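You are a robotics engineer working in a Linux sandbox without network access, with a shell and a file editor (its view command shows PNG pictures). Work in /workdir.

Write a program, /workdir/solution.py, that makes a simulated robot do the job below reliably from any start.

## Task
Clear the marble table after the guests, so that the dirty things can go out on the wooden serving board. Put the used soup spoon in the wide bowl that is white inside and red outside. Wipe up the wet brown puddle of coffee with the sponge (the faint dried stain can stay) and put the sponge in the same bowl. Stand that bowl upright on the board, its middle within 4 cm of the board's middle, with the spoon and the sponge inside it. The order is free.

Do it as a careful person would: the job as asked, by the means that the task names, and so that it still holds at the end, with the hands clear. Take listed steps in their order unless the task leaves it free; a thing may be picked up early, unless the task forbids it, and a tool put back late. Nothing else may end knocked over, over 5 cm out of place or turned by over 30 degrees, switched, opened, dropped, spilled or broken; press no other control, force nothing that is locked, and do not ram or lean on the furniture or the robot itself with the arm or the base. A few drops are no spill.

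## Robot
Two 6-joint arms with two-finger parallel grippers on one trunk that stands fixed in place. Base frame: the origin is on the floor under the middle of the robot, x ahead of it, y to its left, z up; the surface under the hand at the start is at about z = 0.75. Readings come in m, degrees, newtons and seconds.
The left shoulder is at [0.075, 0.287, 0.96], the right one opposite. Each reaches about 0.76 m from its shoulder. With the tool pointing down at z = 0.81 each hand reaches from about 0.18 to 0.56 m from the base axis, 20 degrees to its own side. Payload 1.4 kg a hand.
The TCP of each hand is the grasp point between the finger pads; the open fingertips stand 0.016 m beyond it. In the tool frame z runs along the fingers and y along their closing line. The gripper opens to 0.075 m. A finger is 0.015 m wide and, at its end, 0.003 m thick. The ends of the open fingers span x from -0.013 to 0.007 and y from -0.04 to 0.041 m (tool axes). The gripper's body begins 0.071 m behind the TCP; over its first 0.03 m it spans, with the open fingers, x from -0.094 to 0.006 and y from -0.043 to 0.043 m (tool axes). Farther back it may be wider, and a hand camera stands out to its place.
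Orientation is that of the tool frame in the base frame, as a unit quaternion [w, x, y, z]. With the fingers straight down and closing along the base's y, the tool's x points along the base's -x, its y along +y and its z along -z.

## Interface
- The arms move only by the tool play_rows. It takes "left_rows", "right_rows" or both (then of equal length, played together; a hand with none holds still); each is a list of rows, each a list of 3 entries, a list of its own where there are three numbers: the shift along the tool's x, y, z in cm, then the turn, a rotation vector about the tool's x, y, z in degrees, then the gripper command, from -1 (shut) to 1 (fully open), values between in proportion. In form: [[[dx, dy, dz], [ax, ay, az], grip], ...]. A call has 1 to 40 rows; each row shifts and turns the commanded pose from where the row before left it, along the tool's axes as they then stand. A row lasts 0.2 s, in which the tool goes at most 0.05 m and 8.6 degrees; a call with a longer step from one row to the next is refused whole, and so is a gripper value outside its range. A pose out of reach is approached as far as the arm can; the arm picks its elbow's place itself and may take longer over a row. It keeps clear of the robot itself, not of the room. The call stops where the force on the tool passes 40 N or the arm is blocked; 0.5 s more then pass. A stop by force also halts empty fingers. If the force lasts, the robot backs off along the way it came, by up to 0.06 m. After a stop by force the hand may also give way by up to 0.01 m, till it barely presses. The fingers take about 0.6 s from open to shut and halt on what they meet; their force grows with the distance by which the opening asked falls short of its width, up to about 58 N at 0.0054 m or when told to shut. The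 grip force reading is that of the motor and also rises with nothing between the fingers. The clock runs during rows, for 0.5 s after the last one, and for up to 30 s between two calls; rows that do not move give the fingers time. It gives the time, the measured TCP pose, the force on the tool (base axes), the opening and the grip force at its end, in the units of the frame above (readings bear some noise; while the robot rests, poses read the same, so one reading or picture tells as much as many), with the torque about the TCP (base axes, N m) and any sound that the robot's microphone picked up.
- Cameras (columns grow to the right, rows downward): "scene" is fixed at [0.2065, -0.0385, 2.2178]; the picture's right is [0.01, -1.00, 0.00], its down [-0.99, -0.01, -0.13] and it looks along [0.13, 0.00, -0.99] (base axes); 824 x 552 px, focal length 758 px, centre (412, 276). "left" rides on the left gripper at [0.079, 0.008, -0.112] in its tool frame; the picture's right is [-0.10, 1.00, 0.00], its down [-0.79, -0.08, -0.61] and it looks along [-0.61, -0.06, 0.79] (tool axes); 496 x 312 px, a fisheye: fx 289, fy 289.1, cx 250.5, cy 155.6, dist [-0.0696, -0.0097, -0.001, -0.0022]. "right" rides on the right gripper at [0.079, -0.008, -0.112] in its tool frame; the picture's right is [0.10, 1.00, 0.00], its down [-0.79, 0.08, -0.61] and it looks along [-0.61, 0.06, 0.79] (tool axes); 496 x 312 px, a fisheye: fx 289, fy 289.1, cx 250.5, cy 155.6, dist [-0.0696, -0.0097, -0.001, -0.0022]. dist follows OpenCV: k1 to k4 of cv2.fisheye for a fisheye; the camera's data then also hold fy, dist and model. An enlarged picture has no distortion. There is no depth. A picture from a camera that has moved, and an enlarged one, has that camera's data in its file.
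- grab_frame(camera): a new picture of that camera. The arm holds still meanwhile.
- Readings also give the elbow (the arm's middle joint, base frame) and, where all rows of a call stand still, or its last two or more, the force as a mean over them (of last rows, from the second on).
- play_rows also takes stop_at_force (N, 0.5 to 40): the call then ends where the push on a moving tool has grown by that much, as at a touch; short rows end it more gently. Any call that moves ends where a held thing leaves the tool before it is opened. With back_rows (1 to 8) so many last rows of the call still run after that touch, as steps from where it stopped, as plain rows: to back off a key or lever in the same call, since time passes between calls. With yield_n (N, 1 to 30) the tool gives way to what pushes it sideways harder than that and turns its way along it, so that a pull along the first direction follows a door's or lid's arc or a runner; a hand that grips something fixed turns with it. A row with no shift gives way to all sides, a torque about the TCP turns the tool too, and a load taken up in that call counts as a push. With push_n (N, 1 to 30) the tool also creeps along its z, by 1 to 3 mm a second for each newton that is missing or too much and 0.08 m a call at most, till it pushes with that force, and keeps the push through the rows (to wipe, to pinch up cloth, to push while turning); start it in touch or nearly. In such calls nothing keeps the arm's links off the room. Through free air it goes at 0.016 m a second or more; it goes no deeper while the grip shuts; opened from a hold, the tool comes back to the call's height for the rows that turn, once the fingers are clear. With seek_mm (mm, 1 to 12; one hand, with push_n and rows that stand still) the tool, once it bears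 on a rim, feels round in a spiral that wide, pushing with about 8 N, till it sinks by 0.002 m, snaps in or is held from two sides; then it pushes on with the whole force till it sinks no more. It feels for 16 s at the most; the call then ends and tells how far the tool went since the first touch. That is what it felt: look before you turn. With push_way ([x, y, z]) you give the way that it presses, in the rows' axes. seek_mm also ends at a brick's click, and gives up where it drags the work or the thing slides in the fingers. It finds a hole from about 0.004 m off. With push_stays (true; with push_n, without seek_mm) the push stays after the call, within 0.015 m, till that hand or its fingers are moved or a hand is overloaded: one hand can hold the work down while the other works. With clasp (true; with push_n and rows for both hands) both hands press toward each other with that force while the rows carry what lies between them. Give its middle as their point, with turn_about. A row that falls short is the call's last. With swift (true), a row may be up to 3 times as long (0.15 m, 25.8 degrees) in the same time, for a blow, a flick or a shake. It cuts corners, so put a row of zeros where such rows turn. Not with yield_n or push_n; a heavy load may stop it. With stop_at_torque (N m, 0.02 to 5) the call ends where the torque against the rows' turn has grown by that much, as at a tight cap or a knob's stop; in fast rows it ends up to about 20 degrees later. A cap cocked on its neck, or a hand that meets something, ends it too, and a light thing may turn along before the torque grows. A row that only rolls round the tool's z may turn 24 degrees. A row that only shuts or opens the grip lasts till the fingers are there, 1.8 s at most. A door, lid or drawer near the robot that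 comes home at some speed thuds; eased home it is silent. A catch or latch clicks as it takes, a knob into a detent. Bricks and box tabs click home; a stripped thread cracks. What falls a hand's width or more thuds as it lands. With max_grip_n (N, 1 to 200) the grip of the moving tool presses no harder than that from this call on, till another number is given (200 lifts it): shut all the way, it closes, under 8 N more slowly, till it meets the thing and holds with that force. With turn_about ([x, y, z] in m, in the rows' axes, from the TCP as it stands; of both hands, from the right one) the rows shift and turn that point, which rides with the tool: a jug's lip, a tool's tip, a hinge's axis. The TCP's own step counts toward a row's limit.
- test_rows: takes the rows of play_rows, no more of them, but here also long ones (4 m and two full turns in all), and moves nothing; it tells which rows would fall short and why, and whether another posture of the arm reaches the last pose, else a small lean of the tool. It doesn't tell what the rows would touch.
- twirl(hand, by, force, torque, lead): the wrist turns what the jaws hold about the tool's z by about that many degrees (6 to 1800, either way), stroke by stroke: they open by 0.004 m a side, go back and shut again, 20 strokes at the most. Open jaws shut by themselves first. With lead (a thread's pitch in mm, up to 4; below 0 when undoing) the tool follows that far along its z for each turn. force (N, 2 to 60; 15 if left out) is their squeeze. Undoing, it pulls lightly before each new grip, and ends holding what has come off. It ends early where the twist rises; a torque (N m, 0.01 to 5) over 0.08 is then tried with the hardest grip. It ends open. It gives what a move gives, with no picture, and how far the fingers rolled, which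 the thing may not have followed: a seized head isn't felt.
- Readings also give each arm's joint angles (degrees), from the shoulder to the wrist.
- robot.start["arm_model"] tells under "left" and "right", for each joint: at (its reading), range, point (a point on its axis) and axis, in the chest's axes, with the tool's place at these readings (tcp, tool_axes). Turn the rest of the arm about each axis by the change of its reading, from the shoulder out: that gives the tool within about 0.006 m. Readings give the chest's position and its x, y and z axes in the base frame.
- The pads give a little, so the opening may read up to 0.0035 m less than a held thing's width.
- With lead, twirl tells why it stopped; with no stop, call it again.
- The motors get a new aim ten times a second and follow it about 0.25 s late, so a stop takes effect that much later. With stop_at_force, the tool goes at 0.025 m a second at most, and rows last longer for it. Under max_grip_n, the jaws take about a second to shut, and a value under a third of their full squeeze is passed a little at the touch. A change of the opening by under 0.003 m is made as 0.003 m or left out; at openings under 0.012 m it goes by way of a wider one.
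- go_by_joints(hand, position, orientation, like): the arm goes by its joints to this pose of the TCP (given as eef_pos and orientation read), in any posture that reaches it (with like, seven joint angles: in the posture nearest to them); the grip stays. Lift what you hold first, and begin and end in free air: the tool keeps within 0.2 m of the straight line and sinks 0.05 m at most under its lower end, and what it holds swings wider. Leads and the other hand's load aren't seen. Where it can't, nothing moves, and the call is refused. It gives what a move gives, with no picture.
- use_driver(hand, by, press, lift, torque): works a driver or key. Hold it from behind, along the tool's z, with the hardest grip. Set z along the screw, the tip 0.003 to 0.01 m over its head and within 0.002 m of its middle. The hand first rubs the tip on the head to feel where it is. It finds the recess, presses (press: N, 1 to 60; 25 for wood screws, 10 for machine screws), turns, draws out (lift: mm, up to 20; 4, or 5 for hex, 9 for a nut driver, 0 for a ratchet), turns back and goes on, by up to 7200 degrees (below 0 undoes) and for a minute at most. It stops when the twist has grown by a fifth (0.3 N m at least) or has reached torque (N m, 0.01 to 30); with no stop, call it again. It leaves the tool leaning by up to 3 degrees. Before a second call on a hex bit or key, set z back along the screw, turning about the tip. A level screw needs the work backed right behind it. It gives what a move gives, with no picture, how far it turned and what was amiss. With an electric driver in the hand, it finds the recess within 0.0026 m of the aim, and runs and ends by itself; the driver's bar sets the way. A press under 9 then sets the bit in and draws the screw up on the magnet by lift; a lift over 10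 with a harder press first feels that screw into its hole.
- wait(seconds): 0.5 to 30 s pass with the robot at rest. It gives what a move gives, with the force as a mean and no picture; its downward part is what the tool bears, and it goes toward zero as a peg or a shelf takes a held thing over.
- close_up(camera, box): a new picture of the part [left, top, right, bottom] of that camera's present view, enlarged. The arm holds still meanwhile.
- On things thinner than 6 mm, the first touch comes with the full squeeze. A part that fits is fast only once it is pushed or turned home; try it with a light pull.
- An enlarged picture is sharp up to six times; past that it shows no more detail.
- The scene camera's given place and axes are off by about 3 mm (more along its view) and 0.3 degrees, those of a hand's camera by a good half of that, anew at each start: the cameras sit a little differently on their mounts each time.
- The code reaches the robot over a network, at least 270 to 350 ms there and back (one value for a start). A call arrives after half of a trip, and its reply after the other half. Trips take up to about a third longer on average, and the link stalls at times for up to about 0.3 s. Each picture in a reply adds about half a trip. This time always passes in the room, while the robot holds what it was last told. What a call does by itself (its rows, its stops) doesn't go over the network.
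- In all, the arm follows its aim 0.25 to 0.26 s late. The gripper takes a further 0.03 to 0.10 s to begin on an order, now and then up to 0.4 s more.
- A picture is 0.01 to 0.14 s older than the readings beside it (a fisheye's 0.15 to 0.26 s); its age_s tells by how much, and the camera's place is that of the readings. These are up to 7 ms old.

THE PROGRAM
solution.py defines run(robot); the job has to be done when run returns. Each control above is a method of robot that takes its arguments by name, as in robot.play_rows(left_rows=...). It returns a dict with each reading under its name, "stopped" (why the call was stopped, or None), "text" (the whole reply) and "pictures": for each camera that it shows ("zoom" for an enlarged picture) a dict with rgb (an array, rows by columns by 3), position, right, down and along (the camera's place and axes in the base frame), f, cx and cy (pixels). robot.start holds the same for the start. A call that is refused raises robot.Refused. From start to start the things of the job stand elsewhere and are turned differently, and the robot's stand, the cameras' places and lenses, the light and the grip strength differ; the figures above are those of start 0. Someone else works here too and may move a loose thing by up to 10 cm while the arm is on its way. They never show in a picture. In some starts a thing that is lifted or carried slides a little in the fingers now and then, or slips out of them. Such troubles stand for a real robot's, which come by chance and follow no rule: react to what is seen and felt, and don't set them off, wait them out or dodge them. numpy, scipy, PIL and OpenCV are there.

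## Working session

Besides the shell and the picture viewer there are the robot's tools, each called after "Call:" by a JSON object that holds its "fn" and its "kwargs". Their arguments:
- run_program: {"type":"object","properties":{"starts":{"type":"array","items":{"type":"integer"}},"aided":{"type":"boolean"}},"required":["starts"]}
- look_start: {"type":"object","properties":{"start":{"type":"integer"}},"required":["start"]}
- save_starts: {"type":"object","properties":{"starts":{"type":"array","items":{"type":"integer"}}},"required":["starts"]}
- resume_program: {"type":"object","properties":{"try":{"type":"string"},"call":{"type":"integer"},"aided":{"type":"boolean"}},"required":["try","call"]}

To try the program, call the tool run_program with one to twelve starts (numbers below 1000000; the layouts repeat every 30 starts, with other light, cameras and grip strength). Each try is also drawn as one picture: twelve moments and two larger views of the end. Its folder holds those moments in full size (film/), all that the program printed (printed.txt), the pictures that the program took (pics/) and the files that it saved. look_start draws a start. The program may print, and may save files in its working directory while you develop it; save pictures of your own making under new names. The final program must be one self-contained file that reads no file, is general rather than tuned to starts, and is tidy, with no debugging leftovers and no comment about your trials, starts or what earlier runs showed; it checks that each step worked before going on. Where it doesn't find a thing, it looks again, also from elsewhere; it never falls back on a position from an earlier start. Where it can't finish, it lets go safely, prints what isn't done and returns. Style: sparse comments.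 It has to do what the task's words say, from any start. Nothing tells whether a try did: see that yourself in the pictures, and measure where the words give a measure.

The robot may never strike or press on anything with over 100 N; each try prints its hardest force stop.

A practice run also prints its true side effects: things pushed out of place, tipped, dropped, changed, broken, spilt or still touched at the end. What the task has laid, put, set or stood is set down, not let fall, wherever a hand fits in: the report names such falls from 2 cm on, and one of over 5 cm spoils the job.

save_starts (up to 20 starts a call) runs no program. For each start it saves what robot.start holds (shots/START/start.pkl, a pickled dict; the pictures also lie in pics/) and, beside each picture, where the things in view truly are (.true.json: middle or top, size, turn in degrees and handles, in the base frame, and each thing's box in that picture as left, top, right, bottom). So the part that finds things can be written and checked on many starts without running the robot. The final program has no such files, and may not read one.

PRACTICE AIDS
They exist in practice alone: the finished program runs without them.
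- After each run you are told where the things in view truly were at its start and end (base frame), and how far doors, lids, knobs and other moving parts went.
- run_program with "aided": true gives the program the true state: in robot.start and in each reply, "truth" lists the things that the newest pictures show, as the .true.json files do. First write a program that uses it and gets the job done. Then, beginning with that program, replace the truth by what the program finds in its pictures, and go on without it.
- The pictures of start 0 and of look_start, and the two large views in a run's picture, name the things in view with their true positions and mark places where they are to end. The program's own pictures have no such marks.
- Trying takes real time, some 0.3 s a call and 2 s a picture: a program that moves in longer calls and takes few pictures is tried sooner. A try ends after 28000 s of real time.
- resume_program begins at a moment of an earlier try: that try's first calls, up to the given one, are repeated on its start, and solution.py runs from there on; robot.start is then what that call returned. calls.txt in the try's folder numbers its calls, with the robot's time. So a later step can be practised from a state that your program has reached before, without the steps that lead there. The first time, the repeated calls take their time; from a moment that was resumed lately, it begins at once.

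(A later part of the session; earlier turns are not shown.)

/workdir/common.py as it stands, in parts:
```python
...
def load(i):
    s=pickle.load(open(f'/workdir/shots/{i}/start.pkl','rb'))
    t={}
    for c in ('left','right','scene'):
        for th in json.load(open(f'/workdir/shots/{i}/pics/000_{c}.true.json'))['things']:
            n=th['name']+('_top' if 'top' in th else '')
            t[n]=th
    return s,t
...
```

```bash
cd /workdir && cat src/e_job.py
```

```text
# ---------------------------------------------------------------- looking

SURE = {'bowl': 0.5, 'board': 0.5, 'sponge': 0.55, 'spoon': 0.5}
ROOM = {'bowl': 0.11, 'sponge': 0.07, 'spoon': 0.1}
LOOKOUTS = ((0.27, 0.15, 1.015), (0.4, 0.25, 0.97))
CENTRED = 0.024


class Scene:
    """What the cameras tell about the table."""

    def __init__(self, robot):
        self.robot = robot
        self.arms = {hand: Arm(robot, hand) for hand in SIDE}
        self.things, self.forms, self.inside = {}, {}, set()
        self.overview, self.table = None, None
        self.spill, self.coffee = None, None

    def picture(self, camera):
        cam = self.robot.grab_frame(camera=camera)['pictures'][camera]
        return Picture(cam, [arm.balls() for arm in self.arms.values()])

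    def enlarged(self, point, half):
        corners = self.overview.project(point + np.array([[x, y, 0] for x, y in product((-half, half), repeat=2)]))
        box = np.clip([corners.min(0), corners.max(0)], 0, self.table.shape[::-1]).astype(int).ravel().tolist()
        cam = self.robot.close_up(camera='scene', box=box)['pictures']['zoom']
        return Picture(cam, [arm.balls() for arm in self.arms.values()])

    def park(self):
        for arm in self.arms.values():
            arm.park(self.things)

    def survey(self):
        """Looks at everything anew, and from the hands too if something is missing."""
        self.park()
        self.overview = self.picture('scene')
        self.table = self.overview.table()
        self.things, self.inside = {}, set()
        self.look(self.overview)
        for (x, y, z), hand in product(LOOKOUTS, SIDE):
            if len(self.things) < 4 or self.spill is None:
                arm = self.arms[hand]
                arm.opening = OPEN
                arm.travel(Pose((x, y * SIDE[hand], z), DOWN), self.things)
                picture = self.picture(hand)
                self.park()
                self.look(picture)
        if self.spill is not None:
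            close = self.enlarged(self.spill, 0.1)
            patches = [patch for area, patch in close.coffee(self.spill, 0.12, ~close.covered(self.things, 12))
                       if area > 8e-6]
            self.coffee = np.vstack(patches) if patches else None

    def look(self, picture):
        """Adds those of the missing things that the picture shows."""
        things, table = self.things, picture.table()
        bowl, sure = (None, 0) if 'bowl' in things else picture.bowl(TABLE + 0.009)
        if sure > SURE['bowl']:
            things['bowl'] = bowl
        self.find(picture, 'board', table & ~picture.covered(things, 3))
        if sure > SURE['bowl']:
            self.look_into_bowl()
        for name in ('sponge', 'spoon'):
            if self.find(picture, name, table & ~picture.covered(things, 3, 'board')):
                things[name].p[2] = self.support(things[name].p)
        if self.spill is None:
            area, patch = best_of(picture.coffee((0.5, 0.0), 0.45, table & ~picture.covered(things, 3)))[:2]
            if area > 3e-4:
                self.spill = patch.mean(0)

    def find(self, picture, name, where, z=TABLE, *square):
        """Looks for a missing thing in each form that it may take."""
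        if name in self.things:
            return False
        evidence, found = picture.evidence(name, where), []
        for form in (form for form in SHAPES if form.startswith(name)):
            pose, sure = picture.search(form, z, evidence, *square)
            if sure > SURE[name]:
                found.append((picture.votes(form, pose, evidence).sum(), form, pose))
        if found:
            _, self.forms[name], self.things[name] = best_of(found)
        return bool(found)

    def look_into_bowl(self):
        bowl = self.things['bowl']
        close = self.enlarged(bowl.p + 0.07 * UP, 0.11)
        self.things['bowl'] = bowl = close.bowl(self.support(bowl.p), bowl.p, 0.02)[0]
        azimuth, contrast = close.handle(bowl)
        if contrast > 0.08:
            self.things['spoon'] = spoon_in_bowl(bowl, azimuth)
            self.inside.add('spoon')
        if self.find(close, 'sponge', close.covered({'bowl': bowl}, 0), bowl.p[2] + 0.045, bowl.p, 0.05):
            self.inside.add('sponge')

    def sight(self, arm, name, expected, half, part=(0, 0, 0.045)):
        """Where the hand's own camera sees a thing, which may differ by centimetres from the scene camera."""
        picture = self.picture(arm.hand)
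        if name == 'bowl':
            tilts, heights = np.linspace(-0.1, 0.1, 5), np.linspace(-0.016, 0.016, 5)
            pose, sure = picture.bowl(self.things['bowl'].p[2], expected.p, half, product(tilts, tilts, heights))
            return expected + (pose.carry(expected.R @ part) - expected.carry(np.array(part))) if sure > 0.24 else None
        yaws = expected.yaw + np.radians(np.arange(-24, 25, 6))
        evidence = cv2.GaussianBlur(picture.evidence(name), (0, 0), 3 if name == 'sponge' else 0.1)
        pose, sure = picture.search(self.forms[name], expected.p[2], evidence, expected.p, half, yaws)
        return pose if sure > (0.45 if name == 'sponge' else 0.1) else None

    def board_is_gone(self):
        picture = self.picture('scene')
        votes = picture.votes('board', self.things['board'], picture.evidence('board'))
        return np.mean(votes < 0) > max(0.04, 0.35 * np.mean(votes > 0))

    def bowl_is_gone(self):
        known = self.things['bowl']
        pose, sure = self.picture('scene').bowl(known.p[2], known.p, 0.12)
        if sure < 0.4 or apart(pose.p, known.p) < 0.025:
            return False
        for name in ('bowl', *self.inside):
            self.things[name] += pose.p - known.p
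        return True

    def support(self, point):
        if 'board' not in self.things:
            return TABLE
        x, y, _ = self.things['board'].inverse().carry(point)
        return BOARD_TOP if abs(x / 0.16) ** 2.8 + abs(y / 0.077) ** 2.8 < 1 else TABLE

    def is_free(self, point, name):
        """Whether the thing has room to stand on the bare table there."""
        others = Obstacles(self.things, [name, *self.inside]).tree.data
        return (np.linalg.norm(others[:, :2] - point[:2], axis=1).min() > ROOM[name]
                and (self.spill is None or apart(point, self.spill) > 1.6 * ROOM[name])
                and self.overview.from_above(self.table, TABLE, point, 0.075, 0.015)[0].min() > 0.5)

    def sponge_size(self):
        """Half its length, half its width and its height, as it lies."""
        return SHAPES[self.forms['sponge']][0].max(0)

    def lies_out(self, name):
        return name in self.things and name not in self.inside

    def is_centred(self):
        things = self.things
        return 'bowl' in things and 'board' in things and apart(things['bowl'].p, things['board'].p) < CENTRED

    def undone(self):
        done = {'put the spoon in the bowl': 'spoon' in self.inside,
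                'wipe up the puddle': self.spill is not None and self.coffee is None,
                'put the sponge in the bowl': 'sponge' in self.inside,
                'stand the bowl on the middle of the board': self.is_centred()}
        return [step for step in done if not done[step]]


# ---------------------------------------------------------------- the job

BOWL_WEIGHT = 5.0


class Job(Scene):
    def __init__(self, robot):
        super().__init__(robot)
        self.doubted = set()

    def approach(self, arm, name, grasp, opening, way, far, near, slack):
        """Comes up to a thing, aiming anew by the hand's camera until the jaws are in line; gives the tool's goal."""
        pose = self.things[name]
        arm.opening = opening
        arm.travel(pose @ grasp + (far + 0.03) * way, self.things)
        for distance in (far, near, near, near, near):
            arm.line(pose @ grasp + distance * way)
            arm.take_up_lag()
            seen = self.sight(arm, name, pose, 0.055 if distance == far else 0.02, grasp.p)
            if seen is None or (apart(seen.p, pose.p) > 0.035 and name not in self.doubted):
                self.doubted.add(name)
                raise Setback(f'the {name} is not where it was')
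            pose = seen if posture(arm.hand, seen @ grasp)[1] > 0.004 else Pose(seen.p, pose.R)
            aim = pose @ grasp + distance * way
            if distance == near and abs((aim.p - arm.pose.p) @ aim.R[:, 1]) < slack:
                break
        return pose @ grasp

    def close_on(self, arm, name, grasp, force, widths):
        """Gives the hand's offset from where the scene camera would have put it."""
        arm.jaws(0.0, max_grip_n=force)
        if not widths[0] < arm.width < widths[1]:
            raise Setback(f'the fingers missed the {name}')
        arm.held, arm.grasp, arm.source = name, grasp, arm.goal
        return arm.goal.p - (self.things[name] @ grasp).p

    def let_go(self, arm, opening, there):
        self.things[arm.held] = there
        arm.held = None
        arm.jaws(opening, max_grip_n=200)

    def set_down(self, arm, there, offset, opening, above=0.012, slack=0.0):
        """Lowers the held thing till it bears, takes some pressure off it again and lets go."""
        name, goal = arm.held, there @ arm.grasp + offset
        arm.line(goal + (above + 0.012) * UP, 0.012)
        arm.take_up_lag()
        arm.line(arm.touch_down(goal, above, 0.026) + slack * UP)
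        self.let_go(arm, opening, there)
        arm.line(arm.goal + 0.03 * UP, 0.004)
        arm.line(arm.goal + 0.06 * UP)
        if name == 'sponge':
            arm.jaws(0.0, max_grip_n=8)
            if arm.width > 0.006:
                arm.held = name
                raise Setback('the sponge clings to the fingers')

    def ease_of_filling(self, bowl):
        things = {name: pose for name, pose in self.things.items() if name not in self.inside} | {'bowl': bowl}
        eases = [0.0 if self.coffee is not None and apart(bowl.p, self.spill) < 0.17 else 1.0]
        for name in filter(self.lies_out, INTO_BOWL):
            if apart(things[name].p, bowl.p) < ROOM[name] + 0.1:
                eases.append(plan_pick(things, name, things[name], uses_of(things, name))[0])
            if min(eases) > POSSIBLE:
                eases.append(best_of(uses_of(things, name, INTO_BOWL[name]))[0])
        return min(eases)

    def place_for_bowl(self):
        """The board's middle, unless the bowl has yet to be filled and cannot be there."""
        bowl = self.things['bowl']
        spots = [standing(x, y, TABLE) for x, y in product(np.arange(0.33, 0.6, 0.05), np.arange(-0.3, 0.31, 0.05))]
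        spots = [spot for spot in spots if self.is_free(spot.p, 'bowl')]
        places = [bowl] + sorted(spots, key=lambda spot: apart(spot.p, bowl.p))
        if 'board' in self.things and not self.is_centred():
            places.insert(0, standing(*self.things['board'].p[:2], BOARD_TOP))
        return next((place for place in places if self.ease_of_filling(place) > (0.15 if place is bowl else 0.35)),
                    places[0])

    def place_bowl(self):
        if 'bowl' not in self.things:
            return False
        bowl, place = self.things['bowl'], self.place_for_bowl()
        if place is bowl:
            return False
        ease, hand, grasp, there = plan_bowl(self.things, self.inside, place.p)
        if ease < -0.2:
            return False
        arm, opening = self.arms[hand], BOWL_JAWS['sponge' in self.inside]
        arm.line(self.approach(arm, 'bowl', grasp, opening, -(bowl @ grasp).R[:, 2], 0.085, 0.06, 0.006), 0.012)
        offset = self.close_on(arm, 'bowl', grasp, 200, (0.003, 0.02))
        width = arm.width

        def carry_to(place):
            goal = standing(*place.p[:2], BOARD_TOP + 0.028, place.yaw) + offset
            start = arm.goal @ grasp.inverse()
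            start.p[2] = goal.p[2]
            for pose in start.steps_to(goal, 0.05):
                # The wall thickens toward the rim, so a growing width tells how far the bowl has slid down.
                slid = np.clip(12 * (arm.width - width - 0.0004), 0, 0.03)
                arm.line(pose @ grasp + slid * UP, 0.0125)

        arm.bear(BOWL_WEIGHT)
        carry_to(bowl)
        arm.take_up_lag()
        carry_to(there)
        if there.p[2] > TABLE and self.board_is_gone():
            there = bowl
            carry_to(there)
        arm.trim = np.zeros(6)
        arm.line(there @ grasp + offset + 0.005 * UP, 0.006)
        arm.follow([there @ grasp + offset] * 6, 0.0)
        for name in self.inside:
            self.things[name] = there @ bowl.inverse() @ self.things[name]
        self.let_go(arm, opening, there)
        arm.line(arm.goal.back(0.1))
        return True

    def take(self, name, hand, grasp):
        """Picks up the spoon or the sponge; gives the arm and its offset."""
        arm = self.arms[hand]
        if name == 'spoon':
            goal = self.approach(arm, name, grasp, JAWS[name], UP, 0.05, 0.028, 0.006)
            arm.line(arm.touch_down(goal, 0.002, 0.02) + -0.002 * UP)
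            offset = self.close_on(arm, name, grasp, 25, (0.0015, 0.016))
        else:
            top = self.sponge_size()[2]
            goal = self.approach(arm, name, grasp, JAWS[name], UP, top + 0.04, top + 0.005, 0.0015)
            touch = arm.touch_down(goal + -0.009 * UP, 0.002, 0.02)
            if touch.p[2] > goal.p[2] + 0.013:
                raise Setback('a finger came down on the sponge')
            arm.line(touch + 0.009 * UP)
            offset = self.close_on(arm, name, grasp, 12, (0.006, 0.062))
        arm.line(arm.goal + 0.035 * UP, 0.01)
        return arm, offset

    def lay_aside(self, arm, offset, uses):
        """Lays the held thing on a free spot from which it is easily taken for one of the uses."""
        name, uses = arm.held, sorted(uses, key=lambda use: -use[0])[:12]
        obstacles, balls = Obstacles(self.things, [name]), holding(name, arm.grasp, JAWS[name])
        plans = [(-0.1, self.things[name])]
        for point in product(np.arange(0.3, 0.52, 0.04), np.arange(-0.2, 0.34, 0.04), [TABLE]):
            for yaw in around(8) if self.is_free(point, name) else ():
                there = standing(*point, yaw)
                ease = obstacles.ease(arm.hand, there @ arm.grasp, balls)
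                if ease > EASY:
                    ease = 0.2 * ease + plan_pick(self.things, name, there, uses)[0]
                    plans.append((ease - 0.3 * apart(point, arm.goal.p), there))
        there = best_of(plans)[1]
        arm.travel(there @ arm.grasp + offset + 0.04 * UP, self.things, 0.025)
        self.set_down(arm, there, offset, JAWS[name])

    def draw_sponge_near(self):
        ease, hand, press, shift = plan_drag(self.things, self.sponge_size(), self.is_free)
        if ease < POSSIBLE:
            return False
        arm = self.arms[hand]
        goal = self.approach(arm, 'sponge', press, 0.0, UP, 0.045, 0.025, 0.006)
        arm.line(goal, 0.008)
        arm.bear(-3.0)
        arm.line(goal + shift, 0.01)
        arm.bear(0.0)
        arm.line(arm.goal + 0.05 * UP)
        self.things['sponge'] += shift
        return True

    def use(self, name, uses, action):
        """Takes a thing and acts with it or, if it lies badly for that, only moves it; gives False if neither works."""
        things = self.things
        plain, direct = (plan_pick(things, name, things[name], each) for each in (uses_of(things, name), uses))
        if uses and name == 'sponge' and plain[0] < EASY and self.draw_sponge_near():
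            return True
        best = min(plain[0], best_of(uses)[0])
        if best < POSSIBLE:
            return False
        if direct[0] < min(0.25, best / 2):
            self.lay_aside(*self.take(name, *plain[1:3]), uses)
        else:
            action(*self.take(name, *direct[1:3]), direct[3])
        return True

    def lower_into_bowl(self, arm, _, there):
        bowl = self.things['bowl']
        arm.travel(there @ arm.grasp + 0.1 * UP, self.things, 0.025)
        arm.line(there @ arm.grasp + 0.08 * UP)
        arm.take_up_lag()
        if self.bowl_is_gone():
            raise Setback('the bowl is not where it was')
        seen = self.sight(arm, 'bowl', bowl, 0.04) or bowl
        arm.line(there @ arm.grasp + (seen.p - bowl.p) + 0.055 * UP, 0.012)
        arm.take_up_lag()
        seen = self.sight(arm, 'bowl', seen, 0.025) or seen
        opening, slack = (OPEN, 0.009) if arm.held == 'sponge' else (0.028, 0.0)
        self.set_down(arm, there, seen.p - bowl.p, opening, 0.036, slack)

    def rub(self, arm, offset, corners):
        corners = [corner @ arm.grasp + offset for corner in corners]
        arm.travel(corners[0] + 0.04 * UP, self.things, 0.025)
        arm.line(corners[0] + 0.02 * UP)
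        arm.take_up_lag()
        rise = arm.touch_down(corners[0], 0.006, 0.02).p - corners[0].p
        arm.follow([corners[0] + rise] * 4, -5.0)
        for corner in corners[1:]:
            arm.line(corner + rise, 0.012)
        arm.bear(0.0)
        arm.line(arm.goal + 0.035 * UP, 0.01)
        self.lay_aside(arm, offset, self.ways_into_bowl('sponge') or uses_of(self.things, 'sponge'))

    def ways_into_bowl(self, name):
        return uses_of(self.things, name, INTO_BOWL[name]) if 'bowl' in self.things else []

    def put_spoon(self):
        return self.lies_out('spoon') and self.use('spoon', self.ways_into_bowl('spoon'), self.lower_into_bowl)

    def wipe(self):
        return (self.coffee is not None and self.lies_out('sponge')
                and self.use('sponge', uses_of(self.things, 'sponge', plan_wipe, self.coffee), self.rub))

    def put_sponge(self):
        return self.lies_out('sponge') and self.use('sponge', self.ways_into_bowl('sponge'), self.lower_into_bowl)

    def recover(self, arm):
        """Puts back what the hand still holds, and draws the hand clear."""
        try:
            if arm.held == 'bowl' and arm.width > 0.003:
                below = arm.goal + (arm.source.p[2] - arm.goal.p[2]) * UP
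                arm.line(arm.touch_down(below, max(arm.goal.p[2] - below.p[2], 0), 0.02))
            elif arm.held and arm.width > 0.0015:
                arm.line(arm.goal + 0.02 * UP)
                arm.travel(arm.source + 0.04 * UP, self.things, 0.025)
                self.set_down(arm, arm.source @ arm.grasp.inverse(), np.zeros(3), OPEN)
        except Setback as setback:
            print(setback)
        arm.held = None
        if arm.pose.p[2] < 0.93:
            if arm.width > 0.0015:
                arm.jaws(min(arm.width + 0.03, OPEN), max_grip_n=200)
            arm.follow(arm.goal.steps_to(arm.goal.back(0.06) + 0.02 * UP, 0.015), 0.0)


def run(robot):
    job = Job(robot)
    tries = dict.fromkeys((job.place_bowl, job.put_spoon, job.wipe, job.put_sponge), 7)
    upset = False
    for _ in range(32):
        step = None
        try:
            for arm in job.arms.values() if upset else ():
                job.recover(arm)
            upset = False
            job.survey()
            for step in tries:
                if tries[step] > 0 and step():
                    break
            else:
                break
        except (Setback, robot.Refused) as setback:
            print(setback)
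            upset = True
        if step:
            tries[step] -= 1
    undone = job.undone()
    print('Not done: ' + '; '.join(undone) if undone else 'All done.')
```

```bash
cd /workdir && cat src/z_spy.py build.sh log.sh last.sh ed.py fr.py lib.py common.py t15.py
```

```text
# ---- development only
import sys, pickle, inspect, time as _time
_run = run
class Spy:
    def __init__(self, robot):
        self._r = robot; self.start = robot.start; self.Refused = robot.Refused; self.n = 0; self.truth = {}; self.frames = []; self.t = 0; self.shown = {}; self.last = robot.start
    def __getattr__(self, name):
        f = getattr(self._r, name)
        def call(**kw):
            r = f(**kw); self.n += 1; self.t = r.get('time', self.t)
            if 'time' in r: self.last = r
            if r.get('pictures'):
                self.truth = {t['name'].split()[-1] + ('_top' if 'top' in t else ''): t for t in r.get('truth', [])}
                who = [s.function for s in inspect.stack()[2:5]]
                self.frames.append(dict(n=self.n, who=who, cam=list(r['pictures'].values())[0], truth=self.truth, last={k: v for k, v in self.last.items() if k not in ('pictures', 'arm_model')},
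                                        things={k: (v.p, v.R) for k, v in JOB.things.items()} if JOB else {}))
                now = {k: f'{k}{_f(v["centre"], 1000)}' + (f't{v["tilt"]}y{v["yaw"]:.0f}' if 'tilt' in v else f'top{v.get("top_z")}') for k, v in self.truth.items() if 'centre' in v}
                new = [v for k, v in now.items() if self.shown.get(k) != v]; self.shown.update(now)
                print(f'#{self.n} pic {list(r["pictures"])[0]} {who[0]}', *new)
            extra = {k: v for k, v in r.items() if 'sound' in k or 'heard' in k or 'short' in k}
            if extra: print('   !', extra)
            return r
        return call
JOB = None
def _wrap(cls, name, after):
    f = getattr(cls, name)
    def g(self, *a, **k):
        try:
            out = f(self, *a, **k)
        except Setback as e:
            after(self, a, k, e); raise
        after(self, a, k, out); return out
    setattr(cls, name, g)
def _f(v, k=1, d=0): return '[' + ' '.join(f'{x * k:.{d}f}' for x in v) + ']'
def _moved(A, a, k, out):
    s = A.robot; who = [(x.function, x.lineno) for x in inspect.stack()[2:6] if x.function != 'g']
    e = Rotation.from_matrix(A.pose.R @ A.goal.R.T).as_rotvec(degrees=True)
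    dq = np.degrees(posture(A.hand, A.pose)[0] - posture(A.hand, A.sent)[0])
    print(f'#{s.n} {s.t:.0f}s {A.hand[0]} {who[0][0]}<{who[1][0]} p{_f(A.pose.p, 1000)} err{_f(A.pose.p - A.goal.p, 1000)} rot{_f(e, 1, 1)} F{_f(s.last[A.hand + "_ft_force"])} w{A.width * 1000:.1f} g{s.last[A.hand + "_grip_force"]:.0f}', out or '')
_wrap(Arm, 'follow', _moved)
def _seen(J, a, k, out):
    print('== survey', {n: (_f(p.p, 1000), round(np.degrees(p.yaw))) for n, p in J.things.items()}, 'in', J.inside or '', 'coffee', None if J.coffee is None else len(J.coffee), J.forms.get('sponge'), '\n  ', *SURES, out or ''); SURES.clear()
SURES = []
_wrap(Scene, 'survey', _seen)
def _found(P, a, k, out):
    who = inspect.stack()[2].function
    if who in ('sight', 'bowl_is_gone'):
        print(f'   found {_f(out[0].p, 1000)} yaw {np.degrees(out[0].yaw):.0f} shift {_f(out[0].p[:2] - np.array(a[3 if isinstance(a[0], str) else 1])[:2], 1000)} sure {out[1]:.2f}')
    else:
        SURES.append(f"{a[0].replace('sponge on ', '') if isinstance(a[0], str) else 'bowl'}:{out[1]:.2f}")
_wrap(Picture, 'search', _found)
_wrap(Picture, 'bowl', _found)
_wrap(Picture, 'handle', lambda P, a, k, out: SURES.append(f'handle:{out[1]:.2f}'))
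_wrap(Scene, 'board_is_gone', lambda P, a, k, out: print('   board gone', out))
_init = Job.__init__
def _new(self, robot):
    global JOB
    _init(self, robot); JOB = self
Job.__init__ = _new
for _n in ('plan_bowl', 'plan_pick', 'plan_drag'):
    def _mk(f, n):
        def g(*a):
            t = _time.process_time(); out = f(*a)
            if n != 'plan_pick' or 'use' in (sys._getframe(1).f_code.co_name, sys._getframe(2).f_code.co_name) and sys._getframe(1).f_code.co_name in ('use', '<genexpr>'):
                print(f'-- {n} {a[1] if n == "plan_pick" else ""} ease {out[0]:.2f} {out[1]} {_time.process_time() - t:.1f}s', f'uses {len(a[3])} best {best_of(a[3])[0]:.2f}' if n == 'plan_pick' else '')
            return out
        return g
    globals()[_n] = _mk(globals()[_n], _n)
def run(robot):
    s = Spy(robot)
    try:
        _run(s)
    finally:
        print('\n' + '.' * 2500)
        pickle.dump(s.frames, open('frames.pkl', 'wb'))
#!/bin/bash
cd /workdir
if [ "$1" = final ]; then cat src/[a-e]_*.py > solution.py; else cat src/[a-e]_*.py src/z_spy.py > solution.py; fi
python3 -c "import solution"
#!/bin/bash
# usage: log.sh start [pattern]  -> condensed log of the newest run
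d=$(/workdir/last.sh $1); echo $d
if [ -n "$2" ]; then grep -v '^\.\.\.' $d/printed.txt | grep -E "$2" | cut -c1-230; else grep -v '^\.\.\.' $d/printed.txt | cut -c1-200; fi
#!/bin/bash
# usage: last.sh start -> folder of the newest run on that start
ls -d /workdir/runs/*_start$1 | tail -1
def sub(name, old, new):
    import glob
    path = glob.glob(f'/workdir/src/{name}_*.py')[0]
    s = open(path).read(); assert s.count(old) == 1, (path, old, s.count(old)); open(path, 'w').write(s.replace(old, new))
def between(name, start, end, new):
    import glob
    path = glob.glob(f'/workdir/src/{name}_*.py')[0]
    s = open(path).read(); i = s.index(start); j = s.index(end, i) if end else len(s); open(path, 'w').write(s[:i] + new + s[j:])
from lib import *
# usage: fr.py run cols height n...  raw frames
fr=pickle.load(open(sys.argv[1]+'/frames.pkl','rb')); d={str(f['n']):f for f in fr}
sheet([label(d[n]['cam']['rgb'][...,::-1].copy(),n) for n in sys.argv[4:]],int(sys.argv[2]),int(sys.argv[3]))
import pickle, json, glob, time, sys
exec(''.join(open(f'/workdir/src/{f}.py').read() for f in ('a_geometry','b_vision','c_arm','d_plan')))
def F(v,k=1000,d=0): return '['+' '.join(f'{x*k:.{d}f}' for x in v)+']'
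def tool_of(last,hand):
    w,x,y,z=last[hand+'_orientation']; return Pose(last[hand+'_eef_pos'],Rotation.from_quat([x,y,z,w]).as_matrix())
def balls_of(last):
    return [arm_balls(h,posture(h,tool_of(last,h))[0],hand_balls(last[h+'_width'])) for h in SIDE]
def overlay(P,name,pose,im=None,col=(0,255,255)):
    if im is None:
        im=P.cam['rgb'][...,::-1].copy()
        cv2.drawContours(im,cv2.findContours(P.seen,cv2.RETR_LIST,cv2.CHAIN_APPROX_NONE)[0],-1,(255,128,0),1)
    for part in SHAPES[name]:
        cv2.polylines(im,[cv2.convexHull(P.project(pose.carry(part)).round().astype(np.int32))],True,col,1)
    return im
def sheet(ims,cols,H=250,out='/workdir/view/z.png'):
    ims=[cv2.resize(im,(int(im.shape[1]*H/im.shape[0]),H),interpolation=cv2.INTER_AREA) for im in ims]
    rows=[np.hstack(ims[i:i+cols]) for i in range(0,len(ims),cols)]; W=max(r.shape[1] for r in rows)
    cv2.imwrite(out,np.vstack([np.pad(r,((0,0),(0,W-r.shape[1]),(0,0))) for r in rows]))
def label(im,t): cv2.putText(im,str(t),(3,16),0,0.6,(0,255,255),2); return im
def true_pose(T,name):
    v=T[name]
    if name=='sponge':
        k=np.array(v['corners'])[:,:2]; d=max((k[1]-k[0],k[2]-k[1]),key=np.linalg.norm); y=np.arctan2(d[1],d[0]); z=v['centre'][2]-.016
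    else: y=np.radians(v['yaw']); z=v['centre'][2]-v['size'][2]/2
    return standing(*v['centre'][:2],z,y)
def cam_of(png):
    c=json.load(open(png[:-4]+'.json')); c={k:(np.array(v) if isinstance(v,list) else v) for k,v in c.items()}
    c['rgb']=cv2.imread(png)[...,::-1].copy(); return c
import pickle, json, numpy as np, cv2
def load(i):
    s=pickle.load(open(f'/workdir/shots/{i}/start.pkl','rb'))
    t={}
    for c in ('left','right','scene'):
        for th in json.load(open(f'/workdir/shots/{i}/pics/000_{c}.true.json'))['things']:
            n=th['name']+('_top' if 'top' in th else '')
            t[n]=th
    return s,t
def project(p,P):
    d=np.asarray(P,float)-p['position']
    x,y,z=d@p['right'],d@p['down'],d@p['along']
    if p.get('model')=='fisheye':
        r=np.hypot(x,y)+1e-9; th=np.arctan2(r,z); k=p['dist']
        td=th*(1+k[0]*th**2+k[1]*th**4+k[2]*th**6+k[3]*th**8)
        return np.stack([p['cx']+p['f']*td*x/r,p['cy']+p['fy']*td*y/r],-1)
    return np.stack([p['cx']+p['f']*x/z,p['cy']+p['f']*y/z],-1)
def ortho(p,z=0.75,x0=0.0,x1=0.95,y0=-0.6,y1=0.6,res=0.002):
    xs=np.arange(x1,x0,-res); ys=np.arange(y1,y0,-res)
    X,Y=np.meshgrid(xs,ys,indexing='ij')
    uv=project(p,np.stack([X,Y,np.full_like(X,z)],-1)).astype(np.float32)
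    return cv2.remap(p['rgb'],uv[...,0],uv[...,1],cv2.INTER_LINEAR)
from lib import *
old={}; exec(open('src/a_geometry.py').read()+open('dev/b_vision_v2.py').read(),old)
ERR=list(product((-.1,-.05,0,.05,.1),(-.1,-.05,0,.05,.1),(-.016,-.008,0,.008,.016)))
ims=[]; rows=[]
for d in sorted(glob.glob('runs/0*')):
    try: frs=pickle.load(open(d+'/frames.pkl','rb'))
    except Exception: continue
    for fr in frs:
        if fr['who'][0]!='sight' or fr['cam'].get('model')!='fisheye' or 'bowl' not in fr['things']: continue
        if d.endswith('017_start12') and fr['n']>125: continue
        b=Pose(*fr['things']['bowl']); h='left' if np.linalg.norm(fr['cam']['position']-fr['last']['left_eef_pos'])<.16 else 'right'
        if not (fr['who'][1]=='lower_into_bowl' or fr['who'][2]=='place_bowl'): continue
        P=Picture(fr['cam'],balls_of(fr['last'])); Q=old['Picture'](fr['cam'],balls_of(fr['last']))
        hs=b.p[2]+np.arange(-.012,.013,.004); t=time.process_time()
        p1,s1=P.bowl(b.p[2],b.p,.055,ERR); t=time.process_time()-t; p0,s0=Q.bowl(hs,b.p,.055)
        tcp=np.array(fr['last'][h+'_eef_pos']); u=tcp-b.p; u[2]=0; at=u/np.linalg.norm(u)*.08+.06*UP if fr['who'][1]=='approach' else .045*UP
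        rows.append((s1,s0,t,d[5:]+':'+str(fr['n']),fr['who'][1][:3],p1.carry(at)-p0.carry(at),p1.carry(at)-b.p-at,P,p1,p0))
        r=rows[-1]; print(f'{r[0]:.2f} {r[1]:.2f}',r[3],r[4],h[0],'vs old',F(r[5]),'vs scene',F(r[6]),'tilt',F(p1.R[:2,2],57))
print(t)
rows.sort(key=lambda r:r[0])
sel=rows[2:6]+sorted(rows[6:],key=lambda r:-np.linalg.norm(r[5]))[:8]
for r in sel:
    ims.append(label(overlay(r[7],'bowl',r[8],overlay(r[7],'bowl',r[9],col=(0,0,255))),r[3]))
sheet(ims,4,230)
```

```bash
cd /workdir && ./log.sh 42 | sed -n 150,300p | cut -c1-190
```

```text
#119 226s l line<touch_down p[422 203 780] err[1 1 6] rot[-0.2 -0.3 0.2] F[-1 -0 5] w34.2 g8 
#120 227s l line<set_down p[422 203 783] err[1 1 2] rot[-0.1 0.1 0.2] F[-0 -0 -1] w34.2 g8 
#121 229s l jaws<let_go p[423 203 784] err[2 1 3] rot[-0.1 -0.2 0.2] F[-1 0 -1] w74.8 g0 
#122 231s l line<set_down p[422 204 810] err[1 1 -1] rot[-0.1 0.1 0.2] F[-0 -1 -2] w74.8 g0 
#123 233s l line<set_down p[422 204 870] err[1 1 -0] rot[-0.1 0.1 0.2] F[1 0 -2] w74.8 g0 
#124 239s l jaws<set_down p[423 203 873] err[2 0 3] rot[-0.2 -0.3 0.2] F[1 -1 -1] w0.0 g0 
#125 243s l travel<park p[202 450 1000] err[2 -1 0] rot[0.6 0.3 0.2] F[0 -1 -0] w0.0 g0 
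#126 pic scene survey sponge[424 205 766]top0.782
#127 pic zoom look_into_bowl
#128 pic zoom survey
== survey {'bowl': ('[540 22 750]', 0), 'board': ('[725 -120 750]', 55), 'spoon': ('[594 6 808]', 164), 'sponge': ('[419 200 750]', 91)} in {'spoon'} coffee None sponge 
   bowl:1.40 board:0.97 bowl:1.31 handle:0.30 sponge:0.00 edge:0.00 sponge:1.00 edge:0.96 
-- plan_pick sponge ease 1.00 left 0.0s uses 16 best 1.00
-- plan_pick sponge ease 0.67 left 0.0s uses 14 best 0.67
#129 251s l travel<approach p[421 209 874] err[3 1 -1] rot[0.3 -0.3 -0.2] F[-1 1 2] w75.0 g0 
#130 252s l line<approach p[419 209 842] err[0 1 -3] rot[-0.1 0.0 -0.4] F[2 0 2] w75.0 g0 
#131 pic left sight
   found [420 212 750] yaw 90 shift [1 12] sure 0.99
#132 254s l line<approach p[419 220 810] err[-0 -0 -0] rot[0.2 0.3 0.4] F[-2 -1 2] w75.0 g0 
#133 pic left sight
   found [422 213 750] yaw 91 shift [2 1] sure 0.93
#134 256s l line<approach p[420 220 808] err[-1 -0 -2] rot[0.1 0.1 -0.2] F[1 1 1] w75.0 g0 
#135 pic left sight
   found [422 212 750] yaw 91 shift [0 -0] sure 0.92
#136 259s l line<touch_down p[423 220 768] err[2 -0 3] rot[-0.1 -0.2 0.2] F[-1 0 3] w75.0 g0 
#137 260s l line<touch_down p[423 219 766] err[2 -1 6] rot[-0.2 -0.2 -0.0] F[-1 0 6] w75.0 g0 
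#138 261s l line<take p[421 220 774] err[-0 0 -1] rot[-0.2 0.2 -0.3] F[-1 -1 -2] w75.0 g0 
#139 265s l jaws<close_on p[426 219 780] err[4 -1 5] rot[-0.4 -0.6 -0.1] F[1 -1 -0] w34.7 g7 
#140 267s l line<take p[424 219 811] err[2 -1 2] rot[-0.3 -0.3 -0.2] F[-0 1 -3] w31.4 g8 
#141 271s l travel<lower_into_bowl p[526 33 913] err[-1 1 -4] rot[0.5 0.1 -0.3] F[-2 1 0] w31.4 g8 
#142 272s l line<lower_into_bowl p[525 33 895] err[-1 1 -3] rot[0.3 -0.2 -0.3] F[2 0 2] w31.4 g8 
#143 pic scene bowl_is_gone sponge[531 18 883]top0.904
   found [540 20 750] yaw 0 shift [0 -2] sure 0.94
#144 pic left sight
   found [544 30 742] yaw 0 shift [4 8] sure 0.46
#145 276s l line<lower_into_bowl p[530 39 865] err[-1 -1 0] rot[0.1 0.3 0.2] F[5 -4 1] w31.4 g8 
#146 pic left sight sponge[534 22 852]top0.873
   found [545 35 742] yaw 0 shift [1 5] sure 0.53
#147 278s l line<set_down p[532 43 859] err[1 0 1] rot[-0.3 0.5 -0.1] F[-6 2 2] w31.4 g8 
#148 279s l line<touch_down p[532 44 845] err[0 1 -1] rot[-0.2 -0.2 -0.2] F[1 0 2] w31.4 g7 
#149 280s l line<touch_down p[532 43 839] err[1 1 -1] rot[-0.0 0.0 -0.1] F[1 -0 2] w31.4 g8 
#150 282s l line<touch_down p[532 43 833] err[1 1 -1] rot[-0.0 0.0 -0.1] F[2 -1 2] w31.4 g7 
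#151 283s l line<touch_down p[532 44 827] err[0 1 -1] rot[-0.0 0.0 -0.1] F[0 0 2] w31.4 g8 
#152 284s l line<touch_down p[532 43 821] err[1 1 -1] rot[-0.2 -0.2 -0.2] F[-0 -0 2] w31.4 g7 
#153 285s l line<touch_down p[533 43 817] err[1 0 1] rot[-0.2 -0.3 -0.2] F[1 -1 2] w31.4 g8 
#154 287s l line<touch_down p[534 42 812] err[3 -1 2] rot[-0.3 -0.5 -0.3] F[-0 1 2] w31.4 g7 
#155 288s l line<touch_down p[536 42 808] err[5 -0 4] rot[-0.6 -0.9 -0.1] F[-4 2 3] w31.4 g8 
#156 289s l line<touch_down p[537 40 805] err[6 -3 7] rot[-0.7 -1.4 -0.2] F[-0 0 4] w31.4 g8 
#157 290s l line<set_down p[536 42 811] err[4 -1 -3] rot[-0.7 -0.7 -0.2] F[2 -1 -4] w31.4 g7 
#158 292s l jaws<let_go p[533 42 812] err[2 -0 -3] rot[-0.4 -0.2 -0.4] F[-1 0 -2] w75.0 g0 
#159 294s l line<set_down p[532 42 839] err[1 -0 -5] rot[-0.2 0.1 -0.3] F[1 -1 -3] w75.0 g0 
#160 296s l line<set_down p[534 42 899] err[2 -1 -5] rot[-0.2 0.1 -0.3] F[4 -1 -2] w75.0 g0 
#161 302s l jaws<set_down p[535 42 905] err[3 -0 1] rot[-0.5 -0.6 -0.2] F[3 -2 0] w0.0 g0 
#162 306s l travel<park p[203 451 997] err[3 1 -3] rot[0.3 -0.2 -0.3] F[3 2 1] w0.0 g0 
#163 pic scene survey spoon[617 9 820]t47y156 sponge[540 21 803]top0.822
#164 pic zoom look_into_bowl
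#165 pic zoom survey
== survey {'bowl': ('[540 22 750]', 0), 'board': ('[725 -120 750]', 55), 'spoon': ('[595 8 808]', 166), 'sponge': ('[537 17 795]', 120)} in {'spoon', 'sponge'} coffee None sponge 
   bowl:1.41 board:0.97 bowl:1.32 handle:0.23 sponge:1.00 edge:1.00 
-- plan_bowl  ease 0.94 right 0.2s 
#166 312s r travel<approach p[414 -43 898] err[0 -1 -2] rot[-0.4 0.1 -0.2] F[0 -2 5] w36.1 g0 
#167 313s r line<approach p[428 -35 874] err[-0 -2 -2] rot[-0.5 0.2 -0.1] F[-3 -2 1] w36.1 g0 
#168 pic right sight
   found [573 45 757] yaw 0 shift [33 23] sure 0.46
the bowl is not where it was
#169 315s r jaws<recover p[430 -33 875] err[2 0 -0] rot[-0.0 -0.3 -0.2] F[-2 -2 1] w66.1 g0 
#170 317s r recover<run p[400 -50 946] err[1 1 2] rot[0.2 -0.4 -0.2] F[0 1 -3] w66.1 g0 
#171 321s r travel<park p[199 -448 1000] err[-1 2 0] rot[0.0 -0.3 0.2] F[-2 3 -3] w66.1 g0 
#172 pic scene survey
#173 pic zoom look_into_bowl
#174 pic zoom survey
== survey {'bowl': ('[540 22 750]', 0), 'board': ('[725 -120 750]', 55), 'spoon': ('[595 8 808]', 166), 'sponge': ('[537 17 795]', 120)} in {'spoon', 'sponge'} coffee None sponge 
   bowl:1.41 board:0.97 bowl:1.32 handle:0.22 sponge:1.00 edge:1.00 
-- plan_bowl  ease 0.94 right 0.2s 
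#175 327s r travel<approach p[415 -42 899] err[1 -0 -1] rot[-0.4 -0.1 -0.1] F[3 -1 2] w36.1 g0 
#176 328s r line<approach p[430 -35 875] err[2 -1 -0] rot[-0.4 0.1 -0.3] F[-0 1 1] w36.1 g0 
#177 pic right sight
   found [573 45 757] yaw 0 shift [33 23] sure 0.46
#178 331s r line<approach p[470 -4 859] err[-4 -3 -4] rot[-0.8 1.0 0.3] F[-7 -5 0] w36.4 g0 
#179 pic right sight spoon[617 9 820]t47y155
   found [559 32 756] yaw -0 shift [-14 -16] sure 0.42
#180 334s r line<approach p[461 -15 858] err[3 4 2] rot[1.1 -0.9 0.0] F[6 5 -2] w36.1 g0 
#181 pic right sight bowl[546 27 792]t0y46
   found [541 35 765] yaw 0 shift [-16 6] sure 0.47
#182 336s r line<approach p[439 -12 866] err[-0 1 -0] rot[0.0 -0.3 0.2] F[7 3 -3] w36.1 g0 
#183 pic right sight
   found [540 37 766] yaw 0 shift [2 2] sure 0.50
#184 339s r line<place_bowl p[466 5 820] err[-2 -1 3] rot[-0.1 0.0 0.1] F[-2 -2 1] w36.1 g0 
#185 340s r jaws<close_on p[473 10 827] err[4 3 9] rot[1.0 -1.1 -0.3] F[-2 -0 2] w11.8 g51 
#186 342s r bear<place_bowl p[477 12 832] err[9 6 14] rot[1.6 -2.5 -0.3] F[-2 -2 -3] w11.2 g51 
#187 344s r line<carry_to p[465 5 861] err[-3 -1 -3] rot[-0.3 0.7 -0.3] F[1 -1 -9] w11.2 g51 
#188 346s r line<carry_to p[504 -18 868] err[1 0 4] rot[0.1 -0.2 0.6] F[-6 -3 -5] w13.2 g51 
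#189 347s r line<carry_to p[540 -44 879] err[0 -1 3] rot[-0.1 -0.3 0.2] F[-6 -2 -6] w13.2 g52 
#190 349s r line<carry_to p[576 -70 879] err[1 -2 3] rot[-0.2 -0.4 0.0] F[-8 -2 -6] w13.2 g51 
#191 350s r line<carry_to p[600 -78 885] err[-12 15 9] rot[1.8 1.2 3.1] F[-14 -1 -5] w13.4 g51 
#192 352s r line<carry_to p[639 -98 893] err[-8 19 15] rot[2.7 0.1 3.8] F[-12 -1 -4] w13.7 g51 
#193 pic scene board_is_gone spoon[795 -115 820]t26y171 bowl[714 -103 820]t22y39 sponge[720 -106 825]top0.851 board[754 -125 759]t0y-127
   board gone False
#194 355s r line<place_bowl p[666 -112 883] err[18 5 42] rot[1.9 -6.3 0.9] F[3 0 3] w13.7 g51 
#195 357s r place_bowl<run p[654 -115 851] err[7 2 15] rot[1.0 -2.4 0.7] F[2 -0 5] w12.3 g51 
#196 359s r jaws<let_go p[655 -116 852] err[0 0 0] rot[0.0 0.0 0.0] F[-1 0 0] w36.1 g0 the right arm fell short (out of reach)
the right arm fell short (out of reach)
#197 360s r jaws<recover p[655 -116 852] err[0 0 0] rot[0.0 0.0 0.0] F[0 0 -0] w66.1 g0 
#198 362s r recover<run p[610 -130 893] err[-10 -5 -27] rot[0.1 0.2 -0.3] F[8 2 -0] w66.1 g0 
#199 366s r travel<park p[188 -452 975] err[-12 -2 -25] rot[0.2 0.2 -0.1] F[2 -1 0] w66.1 g0 
#200 pic scene survey spoon[815 -106 839]t47y170 bowl[740 -98 810]t0y37 sponge[743 -101 817]top0.84
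#201 pic zoom look_into_bowl
#202 pic zoom survey
== survey {'bowl': ('[736 -102 768]', 0), 'board': ('[751 -132 750]', 51), 'spoon': ('[792 -110 826]', 172), 'sponge': ('[738 -104 813]', 101)} in {'spoon', 'sponge'} coffee None sponge 
   bowl:1.31 board:0.59 bowl:1.36 handle:0.30 sponge:1.00 edge:0.99 
-- plan_bowl  ease 0.59 right 0.1s 
#203 372s r travel<approach p[595 -93 915] err[1 1 -3] rot[-0.1 0.2 -0.1] F[-9 -5 -1] w36.1 g0 
#204 373s r line<approach p[610 -93 889] err[-2 1 -4] rot[-0.3 0.3 -0.3] F[-8 -3 1] w36.1 g0 
#205 pic right sight
   found [785 -103 773] yaw 0 shift [49 -1] sure 0.66
#206 377s r line<approach p[677 -96 883] err[-1 -1 1] rot[0.3 -0.2 0.3] F[-14 -4 0] w36.1 g0 
#207 pic right sight bowl[740 -98 810]t0y36
   found [765 -107 777] yaw 0 shift [-22 -4] sure 0.52
#208 379s r line<approach p[662 -100 886] err[4 2 0] rot[0.1 -0.4 0.3] F[11 4 1] w36.1 g0 
#209 pic right sight spoon[814 -106 839]t47y170 bowl[739 -98 810]t0y37 sponge[742 -101 817]top0.84
   found [760 -109 775] yaw -0 shift [-8 1] sure 0.51
#210 381s r line<approach p[657 -104 887] err[9 2 10] rot[0.9 -2.5 -0.3] F[10 4 1] w36.1 g0 
#211 pic right sight spoon[810 -102 839]t47y172 bowl[735 -97 811]t0y39 sponge[737 -100 817]top0.84
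   found [748 -102 775] yaw 0 shift [-9 12] sure 0.52
#212 384s r line<approach p[635 -97 870] err[1 -3 -2] rot[-0.2 0.2 -0.6] F[8 3 1] w36.1 g0 
#213 pic right sight spoon[783 -114 861]t59y160 bowl[722 -101 818]t15y35 sponge[720 -105 825]top0.857
   found [772 -105 786] yaw 0 shift [28 -2] sure 0.28
#214 387s r line<place_bowl p[691 -90 854] err[0 4 20] rot[0.2 -1.4 0.9] F[-13 -4 4] w36.1 g0 
#215 388s r jaws<close_on p[685 -93 838] err[-6 1 4] rot[-0.3 1.1 0.8] F[-6 -1 2] w0.0 g39 
the fingers missed the bowl
#216 390s r recover<run p[645 -96 892] err[-12 -2 -11] rot[-1.0 2.9 0.6] F[6 1 -0] w0.0 g39 
#217 394s r travel<park p[198 -449 1002] err[-2 1 2] rot[-0.3 0.5 -0.1] F[3 -2 2] w0.0 g38 
#218 pic scene survey spoon[800 -127 837]t44y155 bowl[733 -103 810]t0y30 sponge[738 -109 816]top0.856
#219 pic zoom look_into_bowl
#220 pic zoom survey
== survey {'bowl': ('[730 -108 768]', 0), 'board': ('[750 -133 750]', 51), 'spoon': ('[782 -129 826]', 158), 'sponge': ('[738 -110 813]', 87)} in {'spoon', 'sponge'} coffee None sponge 
   bowl:1.32 board:0.60 bowl:1.31 handle:0.36 sponge:0.99 edge:0.99 
-- plan_bowl  ease 0.62 right 0.1s 
#221 400s r travel<approach p[585 -98 917] err[-4 2 -1] rot[-0.3 0.0 0.0] F[-3 -2 -1] w36.1 g0 
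#222 402s r line<approach p[602 -100 891] err[-4 -1 -2] rot[-0.1 0.4 -0.0] F[-10 -3 -1] w36.1 g0 
#223 pic right sight
   found [775 -107 774] yaw 0 shift [45 1] sure 0.65
#224 405s r line<approach p[664 -94 887] err[-4 4 5] rot[0.0 0.4 1.0] F[-14 -3 1] w36.1 g1 
#225 pic right sight spoon[813 -129 837]t44y152 bowl[748 -102 810]t0y27 sponge[752 -108 816]top0.856
   found [788 -105 768] yaw 0 shift [10 2] sure 0.54
#226 408s r line<place_bowl p[720 -86 851] err[8 8 28] rot[2.7 -5.3 0.3] F[-2 0 2] w36.1 g0 
#227 410s r jaws<close_on p[709 -95 819] err[0 0 0] rot[0.0 0.0 0.0] F[-2 -1 1] w0.0 g39 the right arm fell short (stopped in row 1 (right hand): the held thing left the tool; the commanded 
the right arm fell short (stopped in row 1 (right hand): the held thing left the tool; the commanded pose is now the measured one)
#228 412s r recover<run p[672 -96 887] err[-2 -0 -0] rot[-0.1 0.3 -0.3] F[11 3 0] w0.0 g39 
#229 417s r travel<park p[199 -448 1001] err[-1 2 1] rot[-0.2 -0.1 -0.5] F[2 0 0] w0.0 g40 
#230 pic scene survey spoon[733 -140 794]t16y31 bowl[798 -103 821]t50y36 sponge[741 -93 818]top0.854
```

```bash
cd /workdir && python3 fr.py runs/020_start42 3 312 177 180 205 208 223 226 2>&1 | tail -2; python3 - <<'E'
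import pickle
fr=pickle.load(open('/workdir/runs/020_start42/frames.pkl','rb'))
print([(f['n'],f['who'][0],f['who'][1]) for f in fr])
E
```

```text
                 ~^^^
KeyError: '180'
[(3, 'survey', 'g'), (4, 'look_into_bowl', 'look'), (5, 'survey', 'g'), (8, 'sight', 'approach'), (12, 'survey', 'g'), (13, 'look_into_bowl', 'look'), (14, 'survey', 'g'), (17, 'sight', 'approach'), (19, 'sight', 'approach'), (27, 'bowl_is_gone', 'lower_into_bowl'), (28, 'sight', 'lower_into_bowl'), (30, 'sight', 'lower_into_bowl'), (43, 'survey', 'g'), (44, 'look_into_bowl', 'look'), (45, 'survey', 'g'), (48, 'sight', 'approach'), (50, 'sight', 'approach'), (84, 'survey', 'g'), (85, 'look_into_bowl', 'look'), (86, 'survey', 'g'), (89, 'sight', 'approach'), (91, 'sight', 'approach'), (93, 'sight', 'approach'), (95, 'sight', 'approach'), (97, 'sight', 'approach'), (126, 'survey', 'g'), (127, 'look_into_bowl', 'look'), (128, 'survey', 'g'), (131, 'sight', 'approach'), (133, 'sight', 'approach'), (135, 'sight', 'approach'), (143, 'bowl_is_gone', 'lower_into_bowl'), (144, 'sight', 'lower_into_bowl'), (146, 'sight', 'lower_into_bowl'), (163, 'survey', 'g'), (164, 'look_into_bowl', 'look'), (165, 'survey', 'g'), (168, 'sight', 'approach'), (172, 'survey', 'g'), (173, 'look_into_bowl', 'look'), (174, 'survey', 'g'), (177, 'sight', 'approach'), (179, 'sight', 'approach'), (181, 'sight', 'approach'), (183, 'sight', 'approach'), (193, 'board_is_gone', 'g'), (200, 'survey', 'g'), (201, 'look_into_bowl', 'look'), (202, 'survey', 'g'), (205, 'sight', 'approach'), (207, 'sight', 'approach'), (209, 'sight', 'approach'), (211, 'sight', 'approach'), (213, 'sight', 'approach'), (218, 'survey', 'g'), (219, 'look_into_bowl', 'look'), (220, 'survey', 'g'), (223, 'sight', 'approach'), (225, 'sight', 'approach'),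 (230, 'survey', 'g'), (232, 'survey', 'g'), (235, 'survey', 'g'), (238, 'survey', 'g'), (241, 'survey', 'g'), (243, 'survey', 'g')]
```

```bash
cd /workdir && python3 fr.py runs/020_start42 3 312 177 181 183 205 209 223
```

```text
(no output)
```

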